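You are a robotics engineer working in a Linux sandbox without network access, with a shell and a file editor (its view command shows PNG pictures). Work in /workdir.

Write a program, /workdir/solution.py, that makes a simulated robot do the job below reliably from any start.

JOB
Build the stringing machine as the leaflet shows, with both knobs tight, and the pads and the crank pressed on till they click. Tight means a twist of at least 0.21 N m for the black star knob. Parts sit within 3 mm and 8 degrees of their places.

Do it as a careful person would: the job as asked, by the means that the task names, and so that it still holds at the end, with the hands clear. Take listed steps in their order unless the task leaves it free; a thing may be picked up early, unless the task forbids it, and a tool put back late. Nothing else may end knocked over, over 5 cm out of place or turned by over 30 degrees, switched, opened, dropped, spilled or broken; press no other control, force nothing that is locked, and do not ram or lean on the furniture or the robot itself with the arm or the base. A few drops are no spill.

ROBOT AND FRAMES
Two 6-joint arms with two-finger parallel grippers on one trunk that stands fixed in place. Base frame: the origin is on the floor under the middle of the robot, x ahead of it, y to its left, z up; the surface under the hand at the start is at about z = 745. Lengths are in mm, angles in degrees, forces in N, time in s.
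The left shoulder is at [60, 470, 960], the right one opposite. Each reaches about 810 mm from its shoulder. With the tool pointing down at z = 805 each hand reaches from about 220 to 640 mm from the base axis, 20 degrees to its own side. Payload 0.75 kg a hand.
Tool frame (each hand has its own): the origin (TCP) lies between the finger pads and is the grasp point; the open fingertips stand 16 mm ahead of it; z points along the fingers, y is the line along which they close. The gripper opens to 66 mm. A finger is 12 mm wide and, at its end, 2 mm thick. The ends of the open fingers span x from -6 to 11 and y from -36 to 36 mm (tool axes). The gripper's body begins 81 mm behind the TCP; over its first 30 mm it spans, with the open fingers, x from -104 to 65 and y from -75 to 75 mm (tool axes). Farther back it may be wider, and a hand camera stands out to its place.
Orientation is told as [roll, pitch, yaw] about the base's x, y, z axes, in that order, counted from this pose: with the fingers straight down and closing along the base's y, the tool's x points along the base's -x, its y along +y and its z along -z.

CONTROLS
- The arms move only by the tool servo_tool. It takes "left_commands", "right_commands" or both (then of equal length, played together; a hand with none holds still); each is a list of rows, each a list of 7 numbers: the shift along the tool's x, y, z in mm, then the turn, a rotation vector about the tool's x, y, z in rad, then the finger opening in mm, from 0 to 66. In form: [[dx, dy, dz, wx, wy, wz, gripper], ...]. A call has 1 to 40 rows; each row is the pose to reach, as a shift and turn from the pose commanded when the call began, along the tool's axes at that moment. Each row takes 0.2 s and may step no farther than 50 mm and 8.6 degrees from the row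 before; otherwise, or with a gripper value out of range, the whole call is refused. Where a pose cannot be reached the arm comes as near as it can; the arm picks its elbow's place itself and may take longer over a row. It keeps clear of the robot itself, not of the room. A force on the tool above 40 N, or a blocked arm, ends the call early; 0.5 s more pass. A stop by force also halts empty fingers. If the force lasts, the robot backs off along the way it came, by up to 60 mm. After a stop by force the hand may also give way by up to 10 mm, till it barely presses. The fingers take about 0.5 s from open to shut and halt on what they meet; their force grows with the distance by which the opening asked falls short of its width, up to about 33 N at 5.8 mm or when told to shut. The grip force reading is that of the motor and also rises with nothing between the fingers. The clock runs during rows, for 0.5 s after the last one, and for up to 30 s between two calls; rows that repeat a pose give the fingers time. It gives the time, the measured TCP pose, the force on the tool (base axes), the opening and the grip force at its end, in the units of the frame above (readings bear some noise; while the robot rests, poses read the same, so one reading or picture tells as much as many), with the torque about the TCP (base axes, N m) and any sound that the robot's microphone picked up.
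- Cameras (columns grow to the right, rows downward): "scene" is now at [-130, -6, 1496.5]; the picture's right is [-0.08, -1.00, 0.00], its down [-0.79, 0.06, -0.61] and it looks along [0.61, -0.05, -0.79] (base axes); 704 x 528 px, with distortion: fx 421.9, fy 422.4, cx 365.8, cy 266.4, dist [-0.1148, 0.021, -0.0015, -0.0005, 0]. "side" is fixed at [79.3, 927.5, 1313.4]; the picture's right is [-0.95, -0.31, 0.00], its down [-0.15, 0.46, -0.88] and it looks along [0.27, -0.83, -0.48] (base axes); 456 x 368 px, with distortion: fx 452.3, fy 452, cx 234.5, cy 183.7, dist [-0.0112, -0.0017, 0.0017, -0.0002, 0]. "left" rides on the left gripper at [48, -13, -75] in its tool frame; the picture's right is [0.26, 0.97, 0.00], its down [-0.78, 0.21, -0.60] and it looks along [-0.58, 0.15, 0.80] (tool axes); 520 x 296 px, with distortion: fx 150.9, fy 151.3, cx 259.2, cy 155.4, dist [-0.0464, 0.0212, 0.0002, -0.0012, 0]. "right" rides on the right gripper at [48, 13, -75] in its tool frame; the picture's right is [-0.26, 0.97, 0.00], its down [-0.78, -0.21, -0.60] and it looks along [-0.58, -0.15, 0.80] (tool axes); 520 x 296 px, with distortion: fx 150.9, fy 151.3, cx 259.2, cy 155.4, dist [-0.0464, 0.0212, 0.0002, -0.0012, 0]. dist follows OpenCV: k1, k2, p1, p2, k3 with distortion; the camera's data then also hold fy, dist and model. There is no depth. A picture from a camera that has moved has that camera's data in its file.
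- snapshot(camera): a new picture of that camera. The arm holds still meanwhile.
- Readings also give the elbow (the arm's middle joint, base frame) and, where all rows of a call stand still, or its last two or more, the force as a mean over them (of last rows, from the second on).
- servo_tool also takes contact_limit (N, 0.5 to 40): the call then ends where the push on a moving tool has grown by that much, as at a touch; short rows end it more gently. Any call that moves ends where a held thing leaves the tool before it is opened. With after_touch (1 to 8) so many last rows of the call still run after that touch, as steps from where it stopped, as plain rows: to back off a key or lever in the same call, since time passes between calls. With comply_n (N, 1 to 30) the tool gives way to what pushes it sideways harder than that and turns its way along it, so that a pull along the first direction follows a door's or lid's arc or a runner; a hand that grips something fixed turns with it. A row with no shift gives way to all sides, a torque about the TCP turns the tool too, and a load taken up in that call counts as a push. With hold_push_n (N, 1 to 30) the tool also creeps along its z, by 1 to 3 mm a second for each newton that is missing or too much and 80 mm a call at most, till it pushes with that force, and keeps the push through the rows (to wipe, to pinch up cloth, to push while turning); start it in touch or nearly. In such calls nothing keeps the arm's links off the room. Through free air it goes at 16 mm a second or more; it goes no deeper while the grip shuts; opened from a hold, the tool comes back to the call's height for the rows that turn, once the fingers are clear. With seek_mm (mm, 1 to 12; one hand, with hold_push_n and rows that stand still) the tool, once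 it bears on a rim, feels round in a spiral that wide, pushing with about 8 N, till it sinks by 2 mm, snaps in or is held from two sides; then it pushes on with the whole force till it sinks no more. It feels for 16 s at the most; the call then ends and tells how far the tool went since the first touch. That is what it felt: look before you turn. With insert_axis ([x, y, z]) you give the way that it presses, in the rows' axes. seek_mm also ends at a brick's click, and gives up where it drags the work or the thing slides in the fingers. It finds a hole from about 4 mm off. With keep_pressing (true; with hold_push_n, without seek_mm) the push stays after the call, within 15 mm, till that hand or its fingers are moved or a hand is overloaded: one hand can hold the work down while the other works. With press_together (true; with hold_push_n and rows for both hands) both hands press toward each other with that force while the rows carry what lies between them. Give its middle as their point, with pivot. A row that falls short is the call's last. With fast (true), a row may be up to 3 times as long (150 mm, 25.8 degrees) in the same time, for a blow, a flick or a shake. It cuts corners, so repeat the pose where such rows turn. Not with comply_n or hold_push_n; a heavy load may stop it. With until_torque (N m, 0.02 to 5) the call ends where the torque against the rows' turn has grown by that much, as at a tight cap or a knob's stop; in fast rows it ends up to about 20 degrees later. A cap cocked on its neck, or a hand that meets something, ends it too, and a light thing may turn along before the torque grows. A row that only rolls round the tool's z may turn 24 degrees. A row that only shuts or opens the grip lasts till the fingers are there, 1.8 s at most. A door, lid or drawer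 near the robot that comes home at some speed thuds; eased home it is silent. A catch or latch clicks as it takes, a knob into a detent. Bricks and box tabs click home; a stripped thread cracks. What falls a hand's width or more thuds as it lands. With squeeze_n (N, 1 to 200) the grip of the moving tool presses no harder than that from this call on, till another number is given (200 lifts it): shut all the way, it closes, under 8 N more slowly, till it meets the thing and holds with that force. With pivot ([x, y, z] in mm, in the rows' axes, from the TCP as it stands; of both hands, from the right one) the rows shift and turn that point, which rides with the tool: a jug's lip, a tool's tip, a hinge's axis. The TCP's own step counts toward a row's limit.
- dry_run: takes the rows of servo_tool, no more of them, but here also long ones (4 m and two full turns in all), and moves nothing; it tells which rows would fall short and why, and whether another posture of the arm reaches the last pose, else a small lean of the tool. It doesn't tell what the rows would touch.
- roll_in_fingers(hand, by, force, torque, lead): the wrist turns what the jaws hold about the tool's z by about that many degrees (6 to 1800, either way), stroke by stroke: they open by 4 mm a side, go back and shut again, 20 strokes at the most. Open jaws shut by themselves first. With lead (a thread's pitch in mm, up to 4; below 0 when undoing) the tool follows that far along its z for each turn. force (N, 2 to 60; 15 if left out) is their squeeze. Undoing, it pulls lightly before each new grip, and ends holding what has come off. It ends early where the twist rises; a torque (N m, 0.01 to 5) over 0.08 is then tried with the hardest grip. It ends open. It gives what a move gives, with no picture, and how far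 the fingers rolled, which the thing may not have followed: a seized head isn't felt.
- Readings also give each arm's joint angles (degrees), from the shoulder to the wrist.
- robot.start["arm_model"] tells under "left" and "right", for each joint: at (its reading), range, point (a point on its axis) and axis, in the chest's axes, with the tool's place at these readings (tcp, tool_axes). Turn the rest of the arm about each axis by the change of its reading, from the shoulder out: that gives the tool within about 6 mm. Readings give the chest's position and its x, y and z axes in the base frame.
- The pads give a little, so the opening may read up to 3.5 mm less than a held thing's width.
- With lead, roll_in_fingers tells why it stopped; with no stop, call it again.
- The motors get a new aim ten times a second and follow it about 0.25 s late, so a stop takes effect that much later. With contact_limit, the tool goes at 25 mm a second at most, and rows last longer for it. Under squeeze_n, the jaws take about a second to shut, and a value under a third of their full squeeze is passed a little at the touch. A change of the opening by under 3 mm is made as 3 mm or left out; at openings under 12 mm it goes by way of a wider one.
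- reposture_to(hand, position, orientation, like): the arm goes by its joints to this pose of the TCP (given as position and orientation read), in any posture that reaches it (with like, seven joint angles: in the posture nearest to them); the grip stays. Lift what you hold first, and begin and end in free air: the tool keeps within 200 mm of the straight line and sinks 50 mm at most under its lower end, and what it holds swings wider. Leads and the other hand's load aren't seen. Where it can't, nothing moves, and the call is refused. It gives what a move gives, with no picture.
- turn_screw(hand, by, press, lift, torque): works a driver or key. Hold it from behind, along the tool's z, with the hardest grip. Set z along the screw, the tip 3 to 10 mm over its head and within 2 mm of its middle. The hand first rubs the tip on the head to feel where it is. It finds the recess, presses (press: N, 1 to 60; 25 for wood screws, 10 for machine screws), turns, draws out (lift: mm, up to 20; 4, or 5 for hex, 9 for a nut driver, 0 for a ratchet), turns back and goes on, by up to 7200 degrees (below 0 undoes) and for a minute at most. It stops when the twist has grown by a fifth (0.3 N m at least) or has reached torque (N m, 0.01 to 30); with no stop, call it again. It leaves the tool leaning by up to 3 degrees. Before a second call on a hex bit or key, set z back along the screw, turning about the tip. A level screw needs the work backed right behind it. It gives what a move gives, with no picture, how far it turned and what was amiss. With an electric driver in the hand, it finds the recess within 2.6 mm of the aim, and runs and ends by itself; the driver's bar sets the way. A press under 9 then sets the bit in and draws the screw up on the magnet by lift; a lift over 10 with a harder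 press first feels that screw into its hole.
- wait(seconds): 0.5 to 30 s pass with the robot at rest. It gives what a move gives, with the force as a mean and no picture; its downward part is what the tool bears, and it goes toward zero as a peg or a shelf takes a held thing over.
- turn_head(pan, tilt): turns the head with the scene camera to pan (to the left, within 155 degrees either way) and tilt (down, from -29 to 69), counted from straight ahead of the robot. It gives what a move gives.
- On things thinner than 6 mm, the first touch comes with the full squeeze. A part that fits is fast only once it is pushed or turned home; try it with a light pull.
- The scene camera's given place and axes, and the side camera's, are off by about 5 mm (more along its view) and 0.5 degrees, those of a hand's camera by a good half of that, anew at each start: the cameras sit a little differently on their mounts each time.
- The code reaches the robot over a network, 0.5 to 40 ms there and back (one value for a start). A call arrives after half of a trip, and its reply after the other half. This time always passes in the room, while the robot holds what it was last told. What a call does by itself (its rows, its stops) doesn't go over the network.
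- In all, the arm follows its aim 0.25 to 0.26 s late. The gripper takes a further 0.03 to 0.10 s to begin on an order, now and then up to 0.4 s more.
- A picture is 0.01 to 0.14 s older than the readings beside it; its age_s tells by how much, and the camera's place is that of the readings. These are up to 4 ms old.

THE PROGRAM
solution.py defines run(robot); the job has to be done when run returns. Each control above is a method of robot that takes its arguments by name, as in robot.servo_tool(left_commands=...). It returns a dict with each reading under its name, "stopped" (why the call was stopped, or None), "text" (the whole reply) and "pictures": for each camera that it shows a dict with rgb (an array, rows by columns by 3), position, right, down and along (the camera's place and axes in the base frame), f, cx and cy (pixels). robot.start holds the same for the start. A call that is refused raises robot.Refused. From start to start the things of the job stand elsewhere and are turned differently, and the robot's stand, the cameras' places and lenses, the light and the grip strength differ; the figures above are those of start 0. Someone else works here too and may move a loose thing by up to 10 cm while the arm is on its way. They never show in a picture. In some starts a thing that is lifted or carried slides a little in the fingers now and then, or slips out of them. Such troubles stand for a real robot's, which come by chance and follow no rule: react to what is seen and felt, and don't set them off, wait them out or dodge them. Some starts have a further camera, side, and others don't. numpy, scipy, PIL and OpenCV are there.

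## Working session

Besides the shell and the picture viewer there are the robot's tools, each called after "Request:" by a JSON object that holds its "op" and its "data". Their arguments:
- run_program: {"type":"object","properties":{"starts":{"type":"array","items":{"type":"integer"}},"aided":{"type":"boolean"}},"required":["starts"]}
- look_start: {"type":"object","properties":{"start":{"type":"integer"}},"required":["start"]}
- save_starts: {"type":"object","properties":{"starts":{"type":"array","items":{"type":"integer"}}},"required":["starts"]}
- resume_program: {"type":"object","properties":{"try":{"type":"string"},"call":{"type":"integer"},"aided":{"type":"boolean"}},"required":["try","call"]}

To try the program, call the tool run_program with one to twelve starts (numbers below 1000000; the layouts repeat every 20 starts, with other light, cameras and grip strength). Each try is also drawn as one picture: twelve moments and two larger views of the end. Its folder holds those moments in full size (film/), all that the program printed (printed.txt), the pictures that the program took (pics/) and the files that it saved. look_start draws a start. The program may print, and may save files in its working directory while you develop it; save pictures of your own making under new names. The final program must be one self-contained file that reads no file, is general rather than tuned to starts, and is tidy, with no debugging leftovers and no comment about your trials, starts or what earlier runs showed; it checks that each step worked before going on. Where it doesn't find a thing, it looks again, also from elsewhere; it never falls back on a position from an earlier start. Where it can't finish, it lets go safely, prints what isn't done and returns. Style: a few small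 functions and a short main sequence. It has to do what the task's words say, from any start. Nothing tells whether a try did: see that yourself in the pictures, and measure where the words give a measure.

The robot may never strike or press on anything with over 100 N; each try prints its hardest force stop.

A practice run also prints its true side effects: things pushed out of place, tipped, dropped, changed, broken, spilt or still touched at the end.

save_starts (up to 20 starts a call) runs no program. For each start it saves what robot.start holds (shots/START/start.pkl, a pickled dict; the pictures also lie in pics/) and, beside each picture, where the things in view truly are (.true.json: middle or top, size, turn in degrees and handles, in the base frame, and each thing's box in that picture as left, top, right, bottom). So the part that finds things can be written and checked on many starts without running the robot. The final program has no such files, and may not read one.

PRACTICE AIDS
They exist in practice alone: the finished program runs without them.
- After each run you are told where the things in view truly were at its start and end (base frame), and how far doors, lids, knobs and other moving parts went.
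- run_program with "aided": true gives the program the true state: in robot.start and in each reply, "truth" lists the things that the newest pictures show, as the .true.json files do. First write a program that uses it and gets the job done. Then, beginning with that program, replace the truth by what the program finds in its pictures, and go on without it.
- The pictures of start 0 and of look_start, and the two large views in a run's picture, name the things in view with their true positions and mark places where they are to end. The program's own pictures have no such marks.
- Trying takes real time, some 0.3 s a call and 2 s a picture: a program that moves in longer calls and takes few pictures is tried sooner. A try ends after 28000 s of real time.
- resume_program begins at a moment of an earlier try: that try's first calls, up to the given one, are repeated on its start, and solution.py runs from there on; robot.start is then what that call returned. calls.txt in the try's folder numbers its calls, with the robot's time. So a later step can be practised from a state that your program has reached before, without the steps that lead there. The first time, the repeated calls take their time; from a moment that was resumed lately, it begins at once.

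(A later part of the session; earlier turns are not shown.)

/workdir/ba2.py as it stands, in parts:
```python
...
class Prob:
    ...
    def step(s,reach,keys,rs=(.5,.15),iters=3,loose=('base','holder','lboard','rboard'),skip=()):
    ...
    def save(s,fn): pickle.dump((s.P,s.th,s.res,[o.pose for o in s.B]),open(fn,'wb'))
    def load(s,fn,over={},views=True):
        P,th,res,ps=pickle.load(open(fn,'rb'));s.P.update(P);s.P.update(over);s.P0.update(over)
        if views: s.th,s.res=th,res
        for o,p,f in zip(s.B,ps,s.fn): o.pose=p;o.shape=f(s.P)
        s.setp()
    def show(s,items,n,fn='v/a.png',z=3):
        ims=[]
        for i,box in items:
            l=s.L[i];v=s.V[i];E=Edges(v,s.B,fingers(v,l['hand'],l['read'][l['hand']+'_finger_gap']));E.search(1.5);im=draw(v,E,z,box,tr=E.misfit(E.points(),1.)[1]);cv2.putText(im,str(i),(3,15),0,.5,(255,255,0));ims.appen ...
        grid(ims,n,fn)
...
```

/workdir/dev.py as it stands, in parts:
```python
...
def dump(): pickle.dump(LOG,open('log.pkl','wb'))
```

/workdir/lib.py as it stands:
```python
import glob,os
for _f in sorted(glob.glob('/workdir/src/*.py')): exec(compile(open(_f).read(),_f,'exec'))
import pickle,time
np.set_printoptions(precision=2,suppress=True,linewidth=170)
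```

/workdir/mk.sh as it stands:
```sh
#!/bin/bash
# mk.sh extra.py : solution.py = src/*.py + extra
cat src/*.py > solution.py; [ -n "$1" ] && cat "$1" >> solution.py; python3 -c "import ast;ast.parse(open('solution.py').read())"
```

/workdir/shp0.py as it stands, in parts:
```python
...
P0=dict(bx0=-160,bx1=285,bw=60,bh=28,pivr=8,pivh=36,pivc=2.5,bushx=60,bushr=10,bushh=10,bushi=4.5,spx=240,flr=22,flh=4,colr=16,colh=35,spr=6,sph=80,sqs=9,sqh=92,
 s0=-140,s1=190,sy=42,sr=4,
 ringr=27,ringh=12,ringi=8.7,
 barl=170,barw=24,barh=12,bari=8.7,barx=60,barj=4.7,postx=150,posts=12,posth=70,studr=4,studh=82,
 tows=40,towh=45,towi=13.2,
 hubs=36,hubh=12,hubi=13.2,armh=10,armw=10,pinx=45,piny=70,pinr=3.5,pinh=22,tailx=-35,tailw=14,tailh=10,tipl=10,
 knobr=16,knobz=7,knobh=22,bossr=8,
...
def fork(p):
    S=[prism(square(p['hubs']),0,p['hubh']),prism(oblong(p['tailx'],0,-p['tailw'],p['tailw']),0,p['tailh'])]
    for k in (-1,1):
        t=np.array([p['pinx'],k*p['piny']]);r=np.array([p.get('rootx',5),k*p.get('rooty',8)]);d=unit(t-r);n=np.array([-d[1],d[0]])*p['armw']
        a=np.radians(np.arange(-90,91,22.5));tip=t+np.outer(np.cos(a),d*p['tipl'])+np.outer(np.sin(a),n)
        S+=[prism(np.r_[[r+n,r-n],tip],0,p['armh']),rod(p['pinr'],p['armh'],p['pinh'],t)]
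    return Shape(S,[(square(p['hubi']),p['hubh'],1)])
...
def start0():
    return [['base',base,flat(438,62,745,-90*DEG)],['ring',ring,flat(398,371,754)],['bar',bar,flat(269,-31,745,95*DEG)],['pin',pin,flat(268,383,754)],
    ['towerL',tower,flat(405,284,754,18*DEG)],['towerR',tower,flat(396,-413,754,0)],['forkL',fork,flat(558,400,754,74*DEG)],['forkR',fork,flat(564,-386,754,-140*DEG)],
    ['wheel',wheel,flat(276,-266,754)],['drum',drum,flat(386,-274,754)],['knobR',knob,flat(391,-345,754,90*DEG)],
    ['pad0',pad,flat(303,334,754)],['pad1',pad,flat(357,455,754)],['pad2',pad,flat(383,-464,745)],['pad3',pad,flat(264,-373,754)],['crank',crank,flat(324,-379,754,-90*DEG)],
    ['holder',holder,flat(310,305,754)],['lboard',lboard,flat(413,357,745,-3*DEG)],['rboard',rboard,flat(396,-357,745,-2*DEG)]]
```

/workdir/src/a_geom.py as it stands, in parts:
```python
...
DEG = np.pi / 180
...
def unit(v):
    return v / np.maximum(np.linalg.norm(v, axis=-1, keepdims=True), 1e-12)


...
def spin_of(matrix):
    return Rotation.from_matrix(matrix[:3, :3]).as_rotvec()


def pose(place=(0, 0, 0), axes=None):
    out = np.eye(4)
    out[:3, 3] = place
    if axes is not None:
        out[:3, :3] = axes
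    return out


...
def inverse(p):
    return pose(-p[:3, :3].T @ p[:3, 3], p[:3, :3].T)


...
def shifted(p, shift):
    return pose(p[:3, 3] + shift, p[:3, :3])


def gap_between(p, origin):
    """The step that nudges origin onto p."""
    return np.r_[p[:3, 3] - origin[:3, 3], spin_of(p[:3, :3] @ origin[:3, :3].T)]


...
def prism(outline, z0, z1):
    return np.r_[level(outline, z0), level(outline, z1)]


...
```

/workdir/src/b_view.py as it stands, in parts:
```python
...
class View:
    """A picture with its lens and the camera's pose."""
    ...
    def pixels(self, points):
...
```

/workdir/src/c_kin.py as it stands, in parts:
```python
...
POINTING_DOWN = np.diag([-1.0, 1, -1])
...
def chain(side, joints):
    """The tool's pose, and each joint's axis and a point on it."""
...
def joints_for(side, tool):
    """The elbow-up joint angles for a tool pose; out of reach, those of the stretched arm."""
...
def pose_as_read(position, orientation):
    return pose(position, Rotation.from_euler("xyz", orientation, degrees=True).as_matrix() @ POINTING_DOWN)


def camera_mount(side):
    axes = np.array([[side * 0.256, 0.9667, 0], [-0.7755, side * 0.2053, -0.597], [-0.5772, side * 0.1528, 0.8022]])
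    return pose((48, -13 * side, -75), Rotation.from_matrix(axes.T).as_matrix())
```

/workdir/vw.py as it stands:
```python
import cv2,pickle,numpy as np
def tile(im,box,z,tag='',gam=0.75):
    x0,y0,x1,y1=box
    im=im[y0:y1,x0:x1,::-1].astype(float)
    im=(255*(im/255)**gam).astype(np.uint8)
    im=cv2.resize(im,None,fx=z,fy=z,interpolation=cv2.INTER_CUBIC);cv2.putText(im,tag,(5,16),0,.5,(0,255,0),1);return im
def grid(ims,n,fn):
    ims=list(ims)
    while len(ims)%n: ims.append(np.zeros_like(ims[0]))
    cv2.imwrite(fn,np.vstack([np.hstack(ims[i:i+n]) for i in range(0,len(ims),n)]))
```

View /workdir/v/a.png

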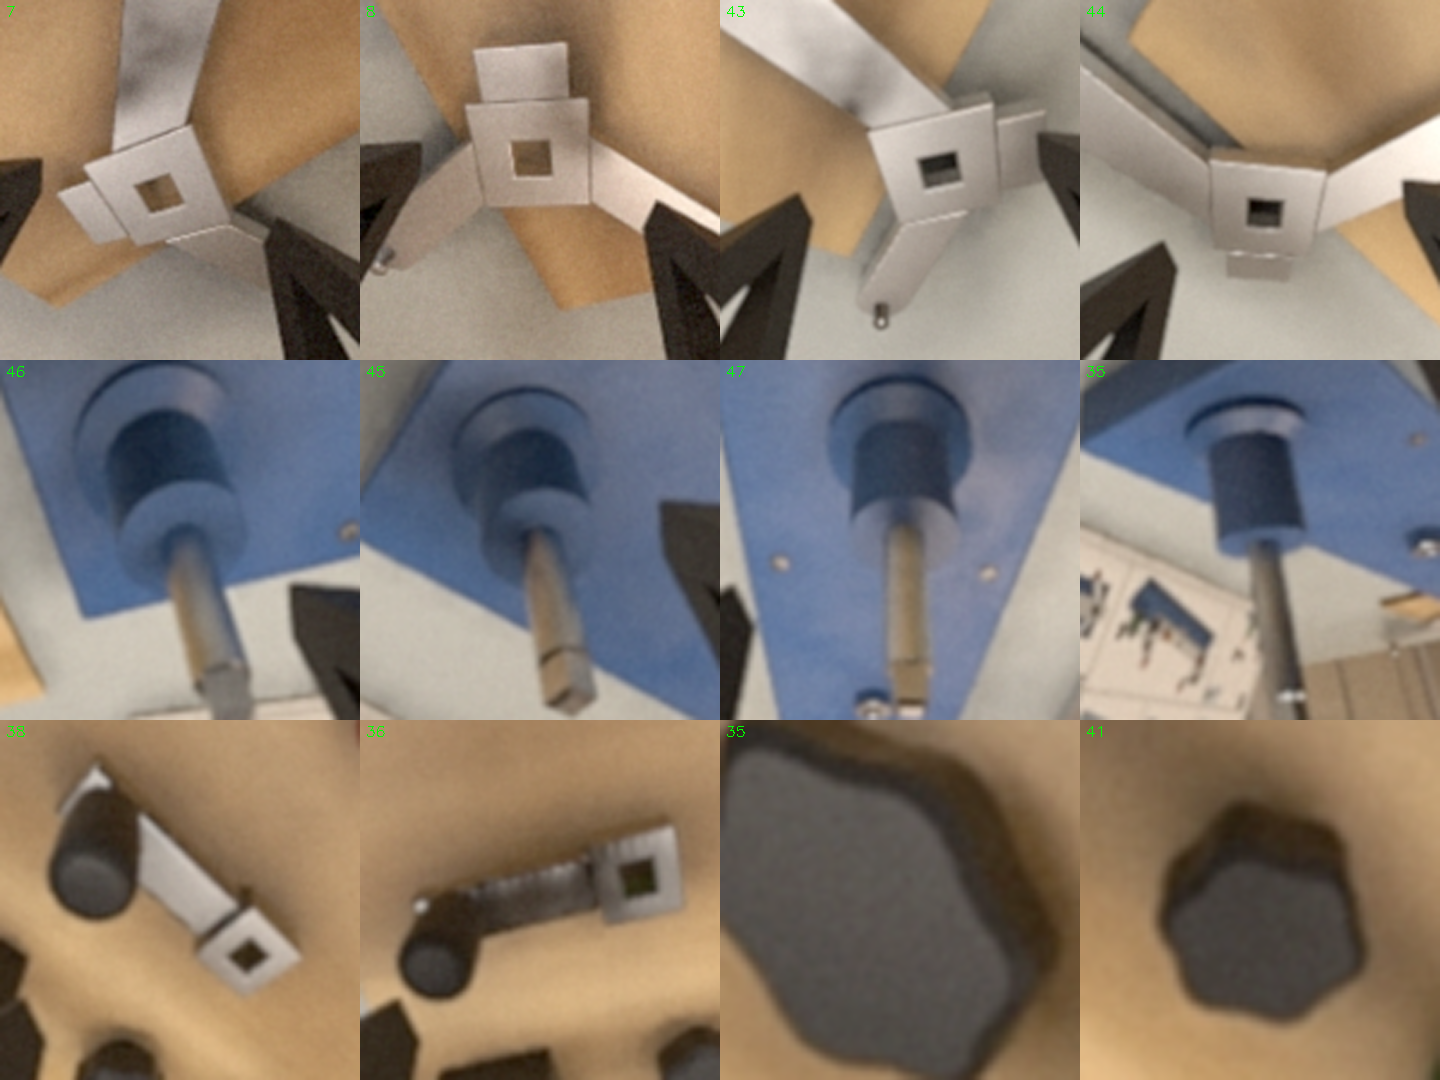

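```bash
cd /workdir; python3 - <<'E'
s=open('shp0.py').read()
s=s.replace("""d=unit(t-r);n=np.array([-d[1],d[0]])*p['armw']
        a=np.radians(np.arange(-90,91,22.5));tip=t+np.outer(np.cos(a),d*p['tipl'])+np.outer(np.sin(a),n)
        S+=[prism(np.r_[[r+n,r-n],tip],0,p['armh'])""","""d=unit(t-r);n=np.array([-d[1],d[0]])
        a=np.radians(np.arange(-90,91,22.5));tip=t+np.outer(np.cos(a),d*p['tipl'])+np.outer(np.sin(a),n*p['armw'])
        S+=[prism(np.r_[[r+n*p['rootw'],r-n*p['rootw']],tip],0,p['armh'])""").replace("p.get('rootx',5),k*p.get('rooty',8)","p['rootx'],k*p['rooty']").replace("tipl=10,","tipl=10,rootx=3,rooty=12,rootw=13,")
open('shp0.py','w').write(s)
E
cat > t2.py <<'E'
from ba2 import *
L=pickle.load(open('runs/004_start0/log.pkl','rb'))
p=Prob(L[:54],start0(),P0);p.load('s2.pkl',dict(colh=46,armw=11,rootw=13,rootx=5,rooty=16,hubh=10,armh=8,tailh=8,pinh=22,drf=4,pivc=1.5,hc=2,hh=40,headc=1,headh=42,knobz=6))
keys=[k for k in P0 if k not in ('ringr','barl','barw','studh','tows','towh','padr','headr','drr','cra0','rooty','pinh','headh','hh')]
for r in (3,2,2,1.5,1.5): p.step(r,keys)
print({k:round(float(p.P[k]),1) for k in keys});p.save('s3.pkl')
def around(i,pt,r=60):
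    u=p.V[i].pixels(np.array([pt]))[0].astype(int);x=np.clip(u[0]-r,0,520-2*r);y=np.clip(u[1]-r,0,296-2*r);return (x,y,x+2*r,y+2*r)
it=[(i,around(i,p.B[6].pose[:3,3],90)) for i in (6,7,8)]+[(i,around(i,p.B[7].pose[:3,3],90)) for i in (42,43,44)]
p.show(it,3,z=3)
E
python3 t2.py
```

```text
reach 3 score 17509 rms 0.46
reach 2 score 18008 rms 0.37
reach 2 score 18097 rms 0.36
reach 1.5 score 18143 rms 0.31
reach 1.5 score 18134 rms 0.31
{'bx0': -165.0, 'bx1': 273.6, 'bw': 59.3, 'bh': 33.6, 'pivr': 7.8, 'pivh': 35.7, 'pivc': -0.1, 'bushx': 59.7, 'bushr': 10.7, 'bushh': 11.9, 'bushi': 4.2, 'spx': 236.5, 'flr': 23.3, 'flh': 6.2, 'colr': 15.2, 'colh': 45.8, 'spr': 5.4, 'sph': 89.2, 'sqs': 7.9, 'sqh': 99.8, 's0': -146.0, 's1': 173.3, 'sy': 44.8, 'sr': 3.1, 'ringh': 11.8, 'ringi': 8.3, 'barh': 13.8, 'bari': 8.2, 'barx': 59.9, 'barj': 4.3, 'postx': 150.0, 'posts': 11.7, 'posth': 66.9, 'studr': 3.5, 'towi': 13.0, 'hubs': 39.7, 'hubh': 9.0, 'hubi': 13.0, 'armh': 9.1, 'armw': 12.3, 'pinx': 42.1, 'piny': 70.2, 'pinr': 3.7, 'tailx': -36.0, 'tailw': 14.0, 'tailh': 9.2, 'tipl': 10.1, 'rootx': 1.7, 'rootw': 10.2, 'knobr': 15.4, 'knobz': 5.1, 'knobh': 21.6, 'bossr': 8.9, 'padh': 19.9, 'padc': 1.4, 'headz': 22.7, 'headc': 1.1, 'shr': 3.8, 'whr': 25.6, 'whh': 10.4, 'whi': 7.1, 'drh': 33.8, 'drf': 0.3, 'drc': 13.1, 'dri': 6.0, 'crs': 21.4, 'crh': 12.6, 'cri': 9.0, 'crw': 6.3, 'cra1': 9.6, 'crl': 59.5, 'hx': 50.1, 'hr': 8.0, 'hc': 1.3, 'holr': 10.4, 'holh': 23.5, 'holi': 6.4, 'lbx': 164.8, 'lby': 99.7, 'rbx': 164.7, 'rby': 104.6}
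```

View /workdir/v/a.png

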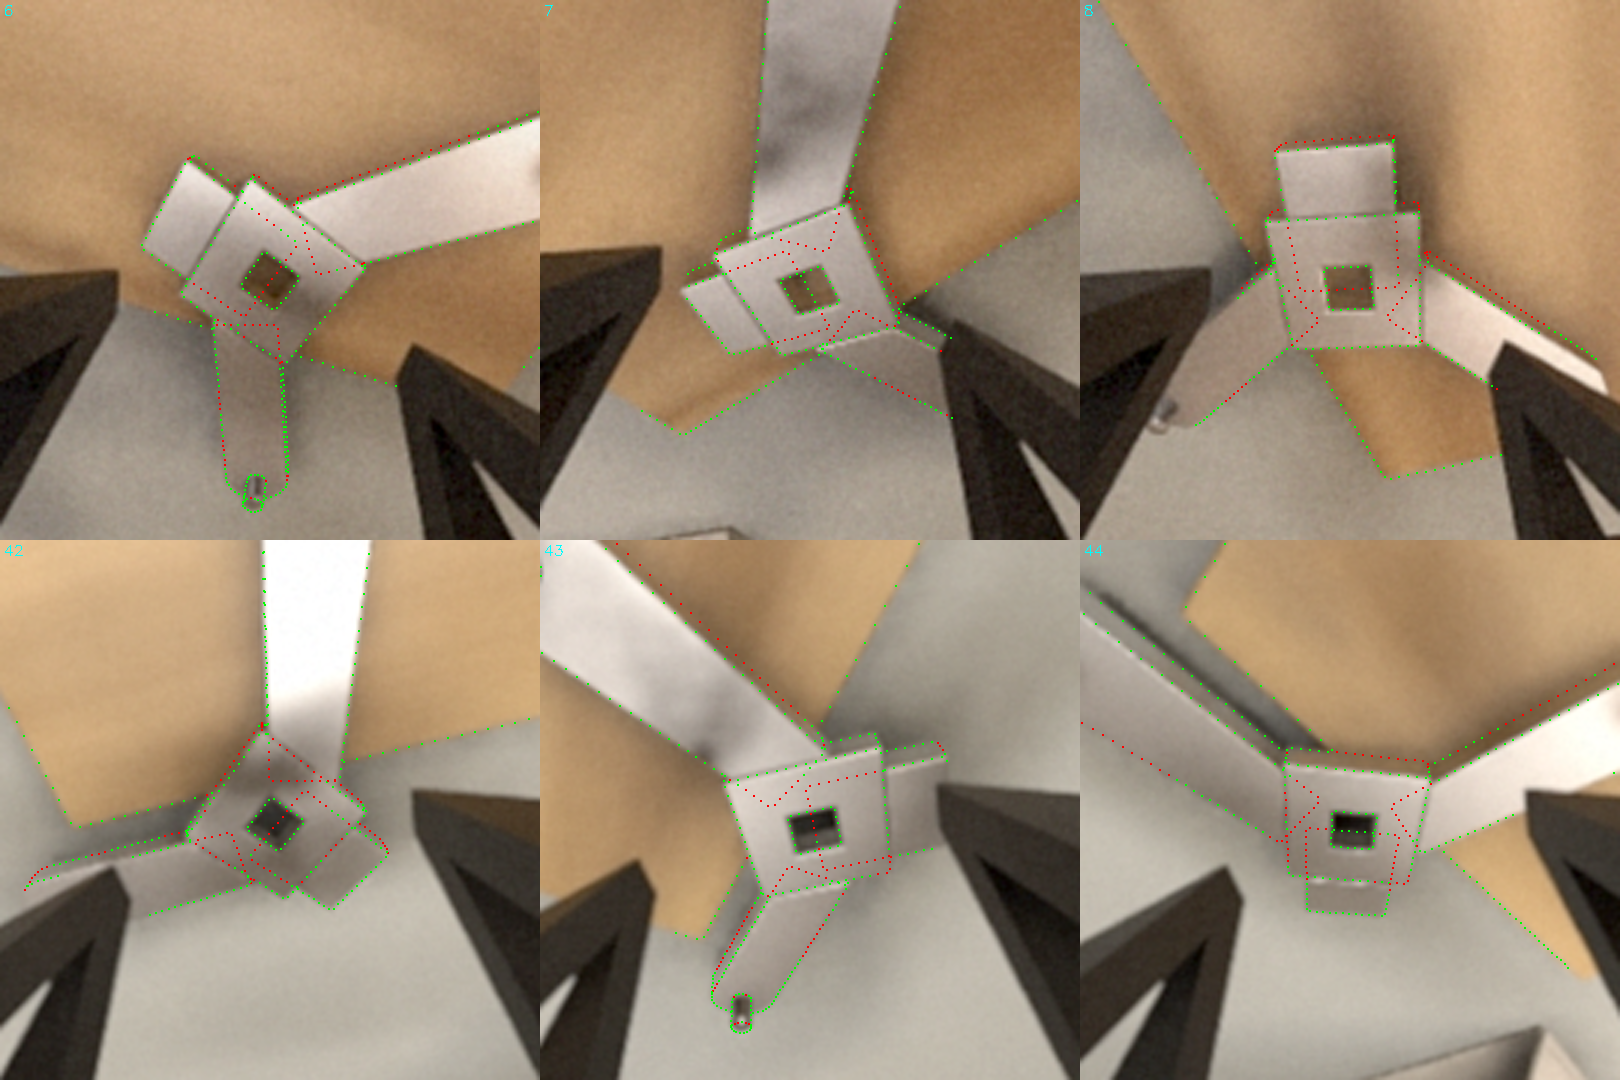

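```bash
cd /workdir; cut -c1-175 runs/005_start1/printed.txt | sed -n 3,38p; cat > t2.py <<'E'
from lib import *
for s in range(0,20,3):
    d=pickle.load(open(f'shots/{s}/start.pkl','rb'))
    for h,sd in (('left',1),('right',-1)):
        T=pose_as_read(d[h+'_position'],d[h+'_orientation']);v=View(d['pictures'][h]);g=gap_between(v.told,T@camera_mount(sd))
        print(s,h,g[:3],g[3:]/DEG,v.focal,v.rgb.shape,d['chest position'])
print(d['pictures']['left']['right'],d['pictures']['left']['position'],list(d['pictures']['left']))
print(d['arm_model']['left'])
E
python3 t2.py
```

```text
1.3 [515.7, -254.6, 891.0] [-0.6, 1.5, -0.7] [-12.9, -4.9, 0.1] []
wait 2.8 q-q0 [-0.26  0.52  0.89  0.08  0.12  0.41] q-qc [-0.26  0.52  0.89  0.08  0.12  0.41] p [-3.9 -4.1 -9. ] [-13.0, -5.5, -0.5] 
wait 6.3 q-q0 [-0.23  0.52  0.85  0.12  0.01  0.33] q-qc [-0.23  0.52  0.85  0.12  0.01  0.33] p [-3.6 -3.5 -8.9] [-6.7, -3.0, 0.5] 
wait 16.8 q-q0 [-0.2   0.59  0.8   0.12  0.    0.26] q-qc [-0.2   0.59  0.8   0.12  0.    0.26] p [-3.5 -3.2 -9.2] [-4.4, -2.1, 1.6] 
ramp0.3 17.8 q-q0 [-0.07  0.61  0.77  0.12  0.01  0.29] q-qc [-0.37  0.91  0.47 -0.18 -0.29 -0.01] p [-3.9 -2.1 -9.3] [5.2, 0.8, 1.4] 
ramp0.6 18.7 q-q0 [0.34 0.58 0.88 0.62 0.69 0.27] q-qc [-0.26  1.18  0.28  0.02  0.09 -0.33] p [-8.8  1.4 -9.5] [4.2, 1.4, 0.2] 
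ramp0.9 19.6 q-q0 [0.6  0.61 1.48 0.68 0.59 0.71] q-qc [-0.3   1.51  0.58 -0.22 -0.31 -0.19] p [-12.3   2.5 -12.7] [7.8, 1.9, -2.1] 
ramp1.2 20.5 q-q0 [0.9  0.63 1.53 0.98 0.84 0.93] q-qc [-0.3   1.83  0.33 -0.22 -0.36 -0.27] p [-14.9   5.2 -13. ] [14.5, 6.8, -1.8] 
ramp1.5 21.5 q-q0 [1.11 0.4  1.74 1.41 1.43 1.14] q-qc [-0.39  1.9   0.24 -0.09 -0.07 -0.36] p [-18.9   6.9 -11.9] [12.7, 5.1, -1.5] 
ramp2.0 22.4 q-q0 [ 1.17 -0.22  2.07  1.51  1.56  2.09] q-qc [-0.83  1.78  0.07 -0.49 -0.44  0.09] p [-20.5   7.1  -8.1] [7.9, 0.6, -3.6] 
ramp2.5 23.3 q-q0 [ 2.4  -0.62  2.51  2.1   2.47  2.78] q-qc [-0.1   1.88  0.01 -0.4  -0.03  0.28] p [-30.7  16.   -6.5] [12.1, 6.4, -1.4] 
ramp3.0 24.2 q-q0 [ 2.66 -1.11  3.12  2.87  2.85  2.88] q-qc [-0.34  1.89  0.12 -0.13 -0.15 -0.12] p [-36.3  18.5  -5. ] [12.5, 6.1, -2.2] 
ramp2.5 25.2 q-q0 [ 2.64 -1.05  3.05  2.41  2.54  2.55] q-qc [ 0.14  1.45  0.55 -0.09  0.04  0.05] p [-34.3  17.6  -5.3] [-5.2, -2.8, -2.7] 
ramp2.0 26.1 q-q0 [ 2.31 -1.08  3.06  2.17  1.78  2.17] q-qc [ 0.31  0.92  1.06  0.17 -0.22  0.17] p [-30.2  15.6  -5.3] [-6.9, -1.7, -1.3] 
ramp1.5 27.0 q-q0 [ 1.79 -0.89  2.34  1.66  1.43  1.68] q-qc [ 0.29  0.61  0.84  0.16 -0.07  0.18] p [-23.3  12.2  -3.6] [-5.7, -1.7, 0.9] 
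ramp1.0 27.9 q-q0 [ 1.26 -0.68  2.17  1.31  0.79  1.14] q-qc [ 0.26  0.32  1.17  0.31 -0.21  0.14] p [-18.1   8.4  -4.7] [-8.8, -4.5, 0.8] 
ramp0.5 28.9 q-q0 [ 1.   -0.18  1.75  0.47  0.44  1.07] q-qc [ 0.5   0.32  1.25 -0.03 -0.06  0.57] p [-13.4   5.   -7.1] [-11.9, -5.6, -0.6] 
ramp0.0 29.8 q-q0 [0.35 0.37 1.21 0.12 0.03 0.41] q-qc [0.35 0.37 1.21 0.12 0.03 0.41] p [-7.3  0.4 -9.3] [-12.5, -4.6, -0.9] 
ramp-0.5 30.7 q-q0 [-0.26  1.    0.62 -0.26 -0.51 -0.2 ] q-qc [ 0.24  0.5   1.12  0.24 -0.01  0.3 ] p [ -0.8  -3.9 -12. ] [-13.6, -4.4, 0.0] 
ramp-1.0 31.6 q-q0 [-0.62  1.72 -0.29 -1.08 -1.06 -0.53] q-qc [ 0.38  0.72  0.71 -0.08 -0.06  0.47] p [  6.7  -7.  -13.9] [-4.4, -1.3, 1.4] 
ramp-1.5 32.5 q-q0 [-1.24  2.16 -0.81 -1.29 -1.67 -1.19] q-qc [ 0.26  0.66  0.69  0.21 -0.17  0.31] p [ 13.  -11.  -15.2] [-3.8, -1.7, 1.2] 
ramp-2.0 33.5 q-q0 [-1.65  2.69 -1.18 -1.8  -1.74 -1.65] q-qc [0.35 0.69 0.82 0.2  0.26 0.35] p [ 16.4 -15.4 -18.1] [-13.7, -5.0, 0.0] 
ramp0.0 34.4 q-q0 [-0.29  2.25 -0.47 -0.01  0.32 -0.5 ] q-qc [-0.29  2.25 -0.47 -0.01  0.32 -0.5 ] p [ -0.3  -3.  -17.6] [15.6, 6.4, -2.6] 
dither1,8,1.5 38.5 q-q0 [ 0.3   1.26  0.59  0.02 -0.19  0.19] q-qc [ 0.3   1.26  0.59  0.02 -0.19  0.19] p [ -4.5   0.9 -14.1] [-1.0, -1.1, -1.4] 
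dither1,8,1.5 42.5 q-q0 [ 0.16  1.43  0.74  0.02 -0.29  0.15] q-qc [ 0.16  1.43  0.74  0.02 -0.29  0.15] p [ -4.5  -0.5 -16.4] [7.7, 3.7, -0.2] 
dither2,8,1.5 48.1 q-q0 [ 0.01  1.38  0.21 -0.03 -0.03  0.01] q-qc [ 0.01  1.38  0.21 -0.03 -0.03  0.01] p [ -2.3  -1.1 -13.3] [6.5, 4.0, 0.3] 
dither2,8,1.5 53.8 q-q0 [-0.03  1.25  0.54 -0.13 -0.18 -0.11] q-qc [-0.03  1.25  0.54 -0.13 -0.18 -0.11] p [ -2.8  -2.1 -13.8] [5.2, 1.8, -1.8] 
dither1,16,1.5 59.4 q-q0 [ 0.06  1.28  0.49 -0.13  0.06 -0.02] q-qc [ 0.06  1.28  0.49 -0.13  0.06 -0.02] p [ -3.7  -1.7 -13.8] [0.3, -0.7, -0.8] 
dither1,16,1.5 65.1 q-q0 [ 0.01  1.45  0.39 -0.12 -0.01  0.13] q-qc [ 0.01  1.45  0.39 -0.12 -0.01  0.13] p [ -3.1  -1.8 -14.8] [6.0, 2.9, -0.4] 
dither2,12,1.3 72.3 q-q0 [ 0.1   1.29  0.57 -0.08  0.06  0.1 ] q-qc [ 0.1   1.29  0.57 -0.08  0.06  0.1 ] p [ -4.3  -1.4 -14.3] [-4.9, -1.7, -1.8] 
dither2,12,1.3 79.6 q-q0 [ 0.03  1.13  0.63 -0.12 -0.16  0.05] q-qc [ 0.03  1.13  0.63 -0.12 -0.16  0.05] p [ -3.4  -1.8 -13.2] [2.4, 2.1, 0.5] 
dither1,20,2.0 86.0 q-q0 [ 0.1   1.69  0.32 -0.17 -0.04  0.23] q-qc [ 0.1   1.69  0.32 -0.17 -0.04  0.23] p [ -3.2  -1.2 -16.6] [9.4, 3.6, -0.9] 
dither1,20,2.0 92.5 q-q0 [ 0.01  1.17  0.5   0.07 -0.15 -0.01] q-qc [ 0.01  1.17  0.5   0.07 -0.15 -0.01] p [ -3.1  -1.1 -12.9] [1.8, 1.2, -0.3] 
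94.4 [327.9, -398.8, 874.5] [-0.3, 1.2, 0.2] [7.4, 4.1, -1.5] []
wait 95.9 q-q0 [0.32 1.14 0.02 0.02 0.08 0.1 ] q-qc [0.32 1.14 0.02 0.02 0.08 0.1 ] p [-2.4  1.  -5.6] [7.7, 3.9, -2.3] 
wait 99.4 q-q0 [0.24 1.05 0.15 0.02 0.04 0.13] q-qc [0.24 1.05 0.15 0.02 0.04 0.13] p [-2.9  0.5 -5.7] [5.5, 2.9, -2.7] 
0 left [ 0.16  0.17 -0.14] [-0.05  0.02  0.03] [150.9 151.3] (296, 520, 3) [0.3, 0.1, 960.2]
0 right [-0.23 -1.31  0.47] [-0.    0.06  0.01] [150.9 151.3] (296, 520, 3) [0.3, 0.1, 960.2]
3 left [-0.76  0.56 -0.76] [ 0.01 -0.13  0.08] [150.9 151.3] (296, 520, 3) [-0.0, -0.1, 959.9]
3 right [0.15 1.09 0.4 ] [ 0.07 -0.09  0.12] [150.9 151.3] (296, 520, 3) [-0.0, -0.1, 959.9]
6 left [-0.57  0.7  -0.19] [-0.01 -0.01 -0.03] [150.9 151.3] (296, 520, 3) [0.1, -0.0, 960.0]
6 right [0.77 0.29 0.07] [0.06 0.01 0.04] [150.9 151.3] (296, 520, 3) [0.1, -0.0, 960.0]
9 left [-0.1  -0.59 -0.55] [ 0.05 -0.01  0.07] [150.9 151.3] (296, 520, 3) [0.1, 0.1, 959.9]
9 right [-1.47 -0.86  0.78] [0.02 0.04 0.01] [150.9 151.3] (296, 520, 3) [0.1, 0.1, 959.9]
12 left [ 0.23  0.09 -0.7 ] [-0.06 -0.03  0.03] [150.9 151.3] (296, 520, 3) [0.0, -0.1, 959.9]
12 right [-0.17 -1.21  0.33] [ 0.01  0.   -0.05] [150.9 151.3] (296, 520, 3) [0.0, -0.1, 959.9]
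15 left [-0.23  0.65 -0.48] [-0.08 -0.03 -0.01] [150.9 151.3] (296, 520, 3) [0.0, 0.2, 960.1]
15 right [ 1.03 -0.66  0.58] [-0.02 -0.02 -0.03] [150.9 151.3] (296, 520, 3) [0.0, 0.2, 960.1]
18 left [-0.93  0.24 -0.61] [-0.   -0.1  -0.02] [150.9 151.3] (296, 520, 3) [-0.0, -0.1, 959.9]
18 right [0.11 1.31 0.62] [-0.05 -0.1  -0.08] [150.9 151.3] (296, 520, 3) [-0.0, -0.1, 959.9]
[-0.25  0.97  0.02] [ 295.7   69.1 1105.6] ['position', 'right', 'down', 'along', 'f', 'cx', 'cy', 'fy', 'dist', 'model', 'age_s', 'rgb']
{'at': [53.75, 26.16, 0.0, 58.62, 0.1, 96.59, 53.5], 'range': [[-175.0, 175.0], [-104.0, 70.0], [0.0, 0.0], [2.0, 178.0], [-175.0, 175.0], [-105.0, 126.0], [-175.0, 175.0]], 'point': [[60.0, 470.0, -48.1], [60.0, 470.0, 0.0], [60.0, 470.0, 0.0], [169.8, 320.2, 243.0], [287.6, 159.6, 261.2], [346.5, 79.3, 270.3], [344.8, 81.2, 165.6]], 'axis': [[0.0, 0.0, -1.0], [0.8064, 0.5913, 0.0], [0.0, 0.0, 0.0], [0.8064, 0.5913, 0.0], [-0.5889, 0.8031, -0.091], [0.8065, 0.5912, -0.0018], [0.0156, -0.0183, 0.9997]], 'slides': [False, False, False, False, False, False, False], 'tcp': [343.4, 83.0, 70.6], 'tool_axes': [[-0.9999, 0.0037, 0.0149], [0.004, 0.9998, 0.0182], [-0.0148, 0.0183, -0.9997]]}
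```

```bash
cd /workdir; cat > x2.py <<'E'

import pickle,time
np.set_printoptions(precision=2,suppress=True,linewidth=170)
def run(robot):
    LOG=[];rng=np.random.default_rng(int(robot.start['left_position'][0]))
    robot.reposture_to(hand='left',position=[300,480,1000],orientation=[0,0,0])
    robot.reposture_to(hand='right',position=[300,-480,1000],orientation=[0,0,0])
    for h,s in (('right',-1),('left',1)):
      st={}
      def rd(r): return joints_for(s,pose_as_read(r[h+'_position'],r[h+'_orientation']))
      def play(path,tag):
        T0=inverse(chain(s,st['aim'])[0])
        rows=[[float(x) for x in np.r_[(T0@chain(s,q)[0])[:3,3],spin_of(T0@chain(s,q)[0]),66]] for q in path]
        t=time.time();r=robot.servo_tool(**{h+'_commands':rows});st['aim']=path[-1];st['q']=rd(r)
        LOG.append(dict(tag=tag,h=h,path=np.array(path),q=st['q'],goal=st['goal'],F=r[h+'_contact_force'],t=r['t'],real=time.time()-t,stop=r['stopped']))
      def sag(q):
        T,ax,pt=chain(s,q);r=lambda p:(p-pt[0])[:2]@np.array([np.cos(q[0]),-s*np.sin(q[0])])
        return np.array([0,1.3*r(pt[4])/520,.55*(r(pt[4])-r(pt[2]))/300,0,0,0])*DEG
      B=np.array([.3,.55,.4,.15,.15,.25])*DEG
      def line(a,b,n): return [a+(b-a)*(1-np.cos(np.pi*(k+1)/n))/2 for k in range(n)]
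      for k in range(14):
        az=-s*rng.uniform(0,50)*DEG;R=rng.uniform(280,570);P=np.array([60+R*np.cos(az),470*s+R*np.sin(az),rng.uniform(925,950)])
        T=pose_as_read(P,[0,rng.uniform(-20,10),np.degrees(az)+rng.uniform(-60,60)]);goal=joints_for(s,T);up=joints_for(s,shifted(T,Z*25))
        if goal[2]<.6: continue
        st['goal']=goal;U=chain(s,up+sag(up))[0];U=chain(s,up-sag(up))[0]
        o=Rotation.from_matrix(U[:3,:3]@POINTING_DOWN).as_euler('xyz',degrees=True)
        r=robot.reposture_to(hand=h,position=U[:3,3].tolist(),orientation=o.tolist());st['aim']=up-sag(up);st['q']=rd(r)
        if k%2==0:
          # descend with feed-forward, then repeat the same approach with the miss added
          way=np.sign(goal-up);way[0]=1;way[[3,5]]=1;bias=-sag(goal)+B*way
          for it in range(4):
            back=goal+bias-way*(2*B+.7*DEG)
            play(line(st['aim'],back,2)+[back]+line(back,goal+bias,4),'side%d'%it);bias=bias+(goal-st['q'])*.8
        else:
          bias=-sag(goal)
          for it in range(4):
            c=goal+bias;n=8
            play([c+B*[1,1,-1,1,1,1]*3.*(1-j/n*.85)*(-1)**j for j in range(n) for _ in range(2)]+[c],'dith%d'%it);bias=bias+(goal-st['q'])*.8
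        for it in range(3):
          miss=goal-st['q'];need=abs(miss)>.08*DEG
          mid=st['aim'] if it else st['aim']
          new=np.where(need,goal-sag(goal)+B*np.sign(miss),st['aim'])
          play(line(st['aim'],new,2),'band%d'%it)
      robot.reposture_to(hand=h,position=[300,480*s,1000],orientation=[0,0,0])
    pickle.dump(LOG,open('log.pkl','wb'))
    for tag in sorted(set(l['tag'] for l in LOG)):
        E=np.array([(l['q']-l['goal'])/DEG for l in LOG if l['tag']==tag]);D=[np.linalg.norm(chain(1,l['q'])[0][:3,3]-chain(1,l['goal'])[0][:3,3]) for l in LOG if l['tag']==tag]
        print(tag,np.sqrt((E**2).mean(0)),'mm med %.1f max %.1f'%(np.median(D),max(D)),'real %.2f'%np.mean([l['real'] for l in LOG if l['tag']==tag]))
E
./mk.sh x2.py
```

```text
(no output)
```

Request:
{"op": "run_program", "data": {"starts": [2,23]}}

```text
start 2: the program ran to its end; ended at 456 s after 228 calls; force stops 0; side effects: none; picture: runs/006_start2/film.png
truly, at the start (base frame, mm): white bearing ring middle [380.0, 423.0, 760.0], turned 2.0 degrees; turntable bar middle [311.0, -78.0, 786.0], turned -81.0 degrees; yellow lock pin middle [484.0, 374.0, 775.0], turned 153.0 degrees; black tower middle [297.0, 444.0, 773.0], turned -31.0 degrees; support fork middle [601.0, 345.0, 765.0], turned 80.0 degrees; black tower middle [481.0, -454.0, 776.0], turned -58.0 degrees; support fork middle [591.0, -459.0, 765.0], turned 177.0 degrees; toothed wheel middle [355.0, -313.0, 759.0], turned 88.0 degrees; green string drum middle [431.0, -311.0, 771.0], turned 91.0 degrees; black star knob middle [294.0, 293.0, 765.0], turned 140.0 degrees; red side pad middle [467.0, 323.0, 764.0], turned 30.0 degrees; red side pad middle [382.0, 336.0, 764.0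], turned -53.0 degrees; black star knob middle [438.0, -382.0, 765.0], turned 91.0 degrees; red side pad middle [285.0, -304.0, 764.0], turned 8.0 degrees; red side pad middle [288.0, -514.0, 754.0], turned -2.0 degrees; winding crank middle [358.0, -483.0, 762.0], turned 78.0 degrees
truly, at the end (base frame, mm): white bearing ring middle [380.0, 423.0, 760.0], turned 2.0 degrees; turntable bar middle [311.0, -78.0, 786.0], turned -81.0 degrees; yellow lock pin middle [484.0, 374.0, 775.0], turned 153.0 degrees; black tower middle [297.0, 444.0, 773.0], turned -31.0 degrees; support fork middle [601.0, 345.0, 765.0], turned 80.0 degrees; black tower middle [481.0, -454.0, 776.0], turned -58.0 degrees; support fork middle [591.0, -459.0, 765.0], turned 177.0 degrees; toothed wheel middle [355.0, -313.0, 759.0], turned 88.0 degrees; green string drum middle [431.0, -311.0, 771.0], turned 91.0 degrees; black star knob middle [294.0, 293.0, 765.0], turned 140.0 degrees; red side pad middle [467.0, 323.0, 764.0], turned 30.0 degrees; red side pad middle [382.0, 336.0, 764.0], turned -53.0 degrees; black star knob middle [438.0, -382.0, 765.0], turned 91.0 degrees; red side pad middle [285.0, -304.0, 764.0], turned 8.0 degrees; red side pad middle [288.0, -514.0, 754.0], turned -2.0 degrees; winding crank middle [358.0, -483.0, 762.0], turned 78.0 degrees
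band0 [0.09 0.17 0.16 0.12 0.18 0.14] mm med 1.2 max 4.5 real 0.29
band1 [0.08 0.14 0.16 0.15 0.16 0.15] mm med 1.0 max 2.6 real 0.30
band2 [0.08 0.13 0.14 0.12 0.18 0.13] mm med 0.7 max 1.8 real 0.35
dith0 [0.09 0.16 0.21 0.13 0.2  0.13] mm med 1.0 max 2.4 real 1.09
dith1 [0.16 0.19 0.21 0.1  0.22 0.2 ] mm med 1.5 max 4.6 real 1.16
dith2 [0.16 0.19 0.24 0.09 0.24 0.19] mm med 1.4 max 3.8 real 1.14
dith3 [0.09 0.17 0.19 0.16 0.24 0.21] mm med 1.5 max 2.5 real 1.23
side0 [0.1  0.18 0.16 0.16 0.19 0.16] mm med 1.1 max 2.6 real 0.59
side1 [0.08 0.1  0.29 0.18 0.25 0.22] mm med 1.0 max 3.6 real 0.58
side2 [0.14 0.13 0.18 0.12 0.19 0.18] mm med 1.2 max 2.4 real 0.63
side3 [0.21 0.1  0.17 0.25 0.16 0.37] mm med 1.0 max 2.2 real 0.60

start 23: the program ran to its end; ended at 454 s after 228 calls; force stops 0; side effects: none; picture: runs/006_start23/film.png
truly, at the start (base frame, mm): white bearing ring middle [425.0, 370.0, 760.0], turned 93.0 degrees; turntable bar middle [320.0, 58.0, 786.0], turned -111.0 degrees; yellow lock pin middle [340.0, 396.0, 775.0], turned 66.0 degrees; black tower middle [391.0, 434.0, 776.0], turned 115.0 degrees; support fork middle [570.0, 454.0, 765.0], turned 15.0 degrees; black tower middle [446.0, -363.0, 776.0], turned 90.0 degrees; support fork middle [610.0, -360.0, 765.0], turned -131.0 degrees; toothed wheel middle [340.0, -252.0, 759.0], turned 41.0 degrees; green string drum middle [436.0, -224.0, 771.0], turned 90.0 degrees; black star knob middle [280.0, 476.0, 765.0], turned 12.0 degrees; red side pad middle [281.0, 354.0, 764.0], turned -11.0 degrees; red side pad middle [324.0, 467.0, 764.0], turned -7.0 degrees; black star knob middle [441.0, -295.0, 765.0], turned 90.0 degrees; red side pad middle [313.0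, -335.0, 764.0], turned -158.0 degrees; red side pad middle [397.0, -413.0, 755.0], turned 85.0 degrees; winding crank middle [526.0, -230.0, 764.0], turned 25.0 degrees
truly, at the end (base frame, mm): white bearing ring middle [425.0, 370.0, 760.0], turned 93.0 degrees; turntable bar middle [320.0, 58.0, 786.0], turned -111.0 degrees; yellow lock pin middle [340.0, 396.0, 775.0], turned 66.0 degrees; black tower middle [391.0, 434.0, 776.0], turned 115.0 degrees; support fork middle [570.0, 454.0, 765.0], turned 15.0 degrees; black tower middle [446.0, -363.0, 776.0], turned 90.0 degrees; support fork middle [610.0, -360.0, 765.0], turned -131.0 degrees; toothed wheel middle [340.0, -252.0, 759.0], turned 41.0 degrees; green string drum middle [436.0, -224.0, 771.0], turned 90.0 degrees; black star knob middle [280.0, 476.0, 765.0], turned 12.0 degrees; red side pad middle [281.0, 354.0, 764.0], turned -11.0 degrees; red side pad middle [324.0, 467.0, 764.0], turned -7.0 degrees; black star knob middle [441.0, -295.0, 765.0], turned 90.0 degrees; red side pad middle [313.0, -335.0, 764.0], turned -158.0 degrees; red side pad middle [397.0, -413.0, 755.0], turned 85.0 degrees; winding crank middle [526.0, -230.0, 764.0], turned 25.0 degrees
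band0 [0.09 0.13 0.11 0.11 0.19 0.11] mm med 1.1 max 3.2 real 0.31
band1 [0.07 0.11 0.15 0.13 0.19 0.14] mm med 1.0 max 2.6 real 0.28
band2 [0.08 0.12 0.15 0.14 0.21 0.15] mm med 1.2 max 2.1 real 0.36
dith0 [0.08 0.15 0.17 0.11 0.18 0.08] mm med 1.3 max 3.5 real 1.07
dith1 [0.07 0.16 0.18 0.12 0.17 0.13] mm med 1.2 max 4.6 real 1.15
dith2 [0.08 0.18 0.25 0.12 0.17 0.15] mm med 1.0 max 3.3 real 1.13
dith3 [0.08 0.19 0.23 0.13 0.15 0.16] mm med 1.3 max 2.9 real 1.20
side0 [0.08 0.2  0.17 0.14 0.24 0.18] mm med 0.8 max 2.5 real 0.53
side1 [0.13 0.13 0.17 0.16 0.23 0.24] mm med 0.9 max 1.4 real 0.63
side2 [0.1  0.11 0.14 0.15 0.18 0.23] mm med 0.8 max 1.5 real 0.62
side3 [0.12 0.1  0.12 0.15 0.14 0.14] mm med 0.7 max 1.3 real 0.61
```

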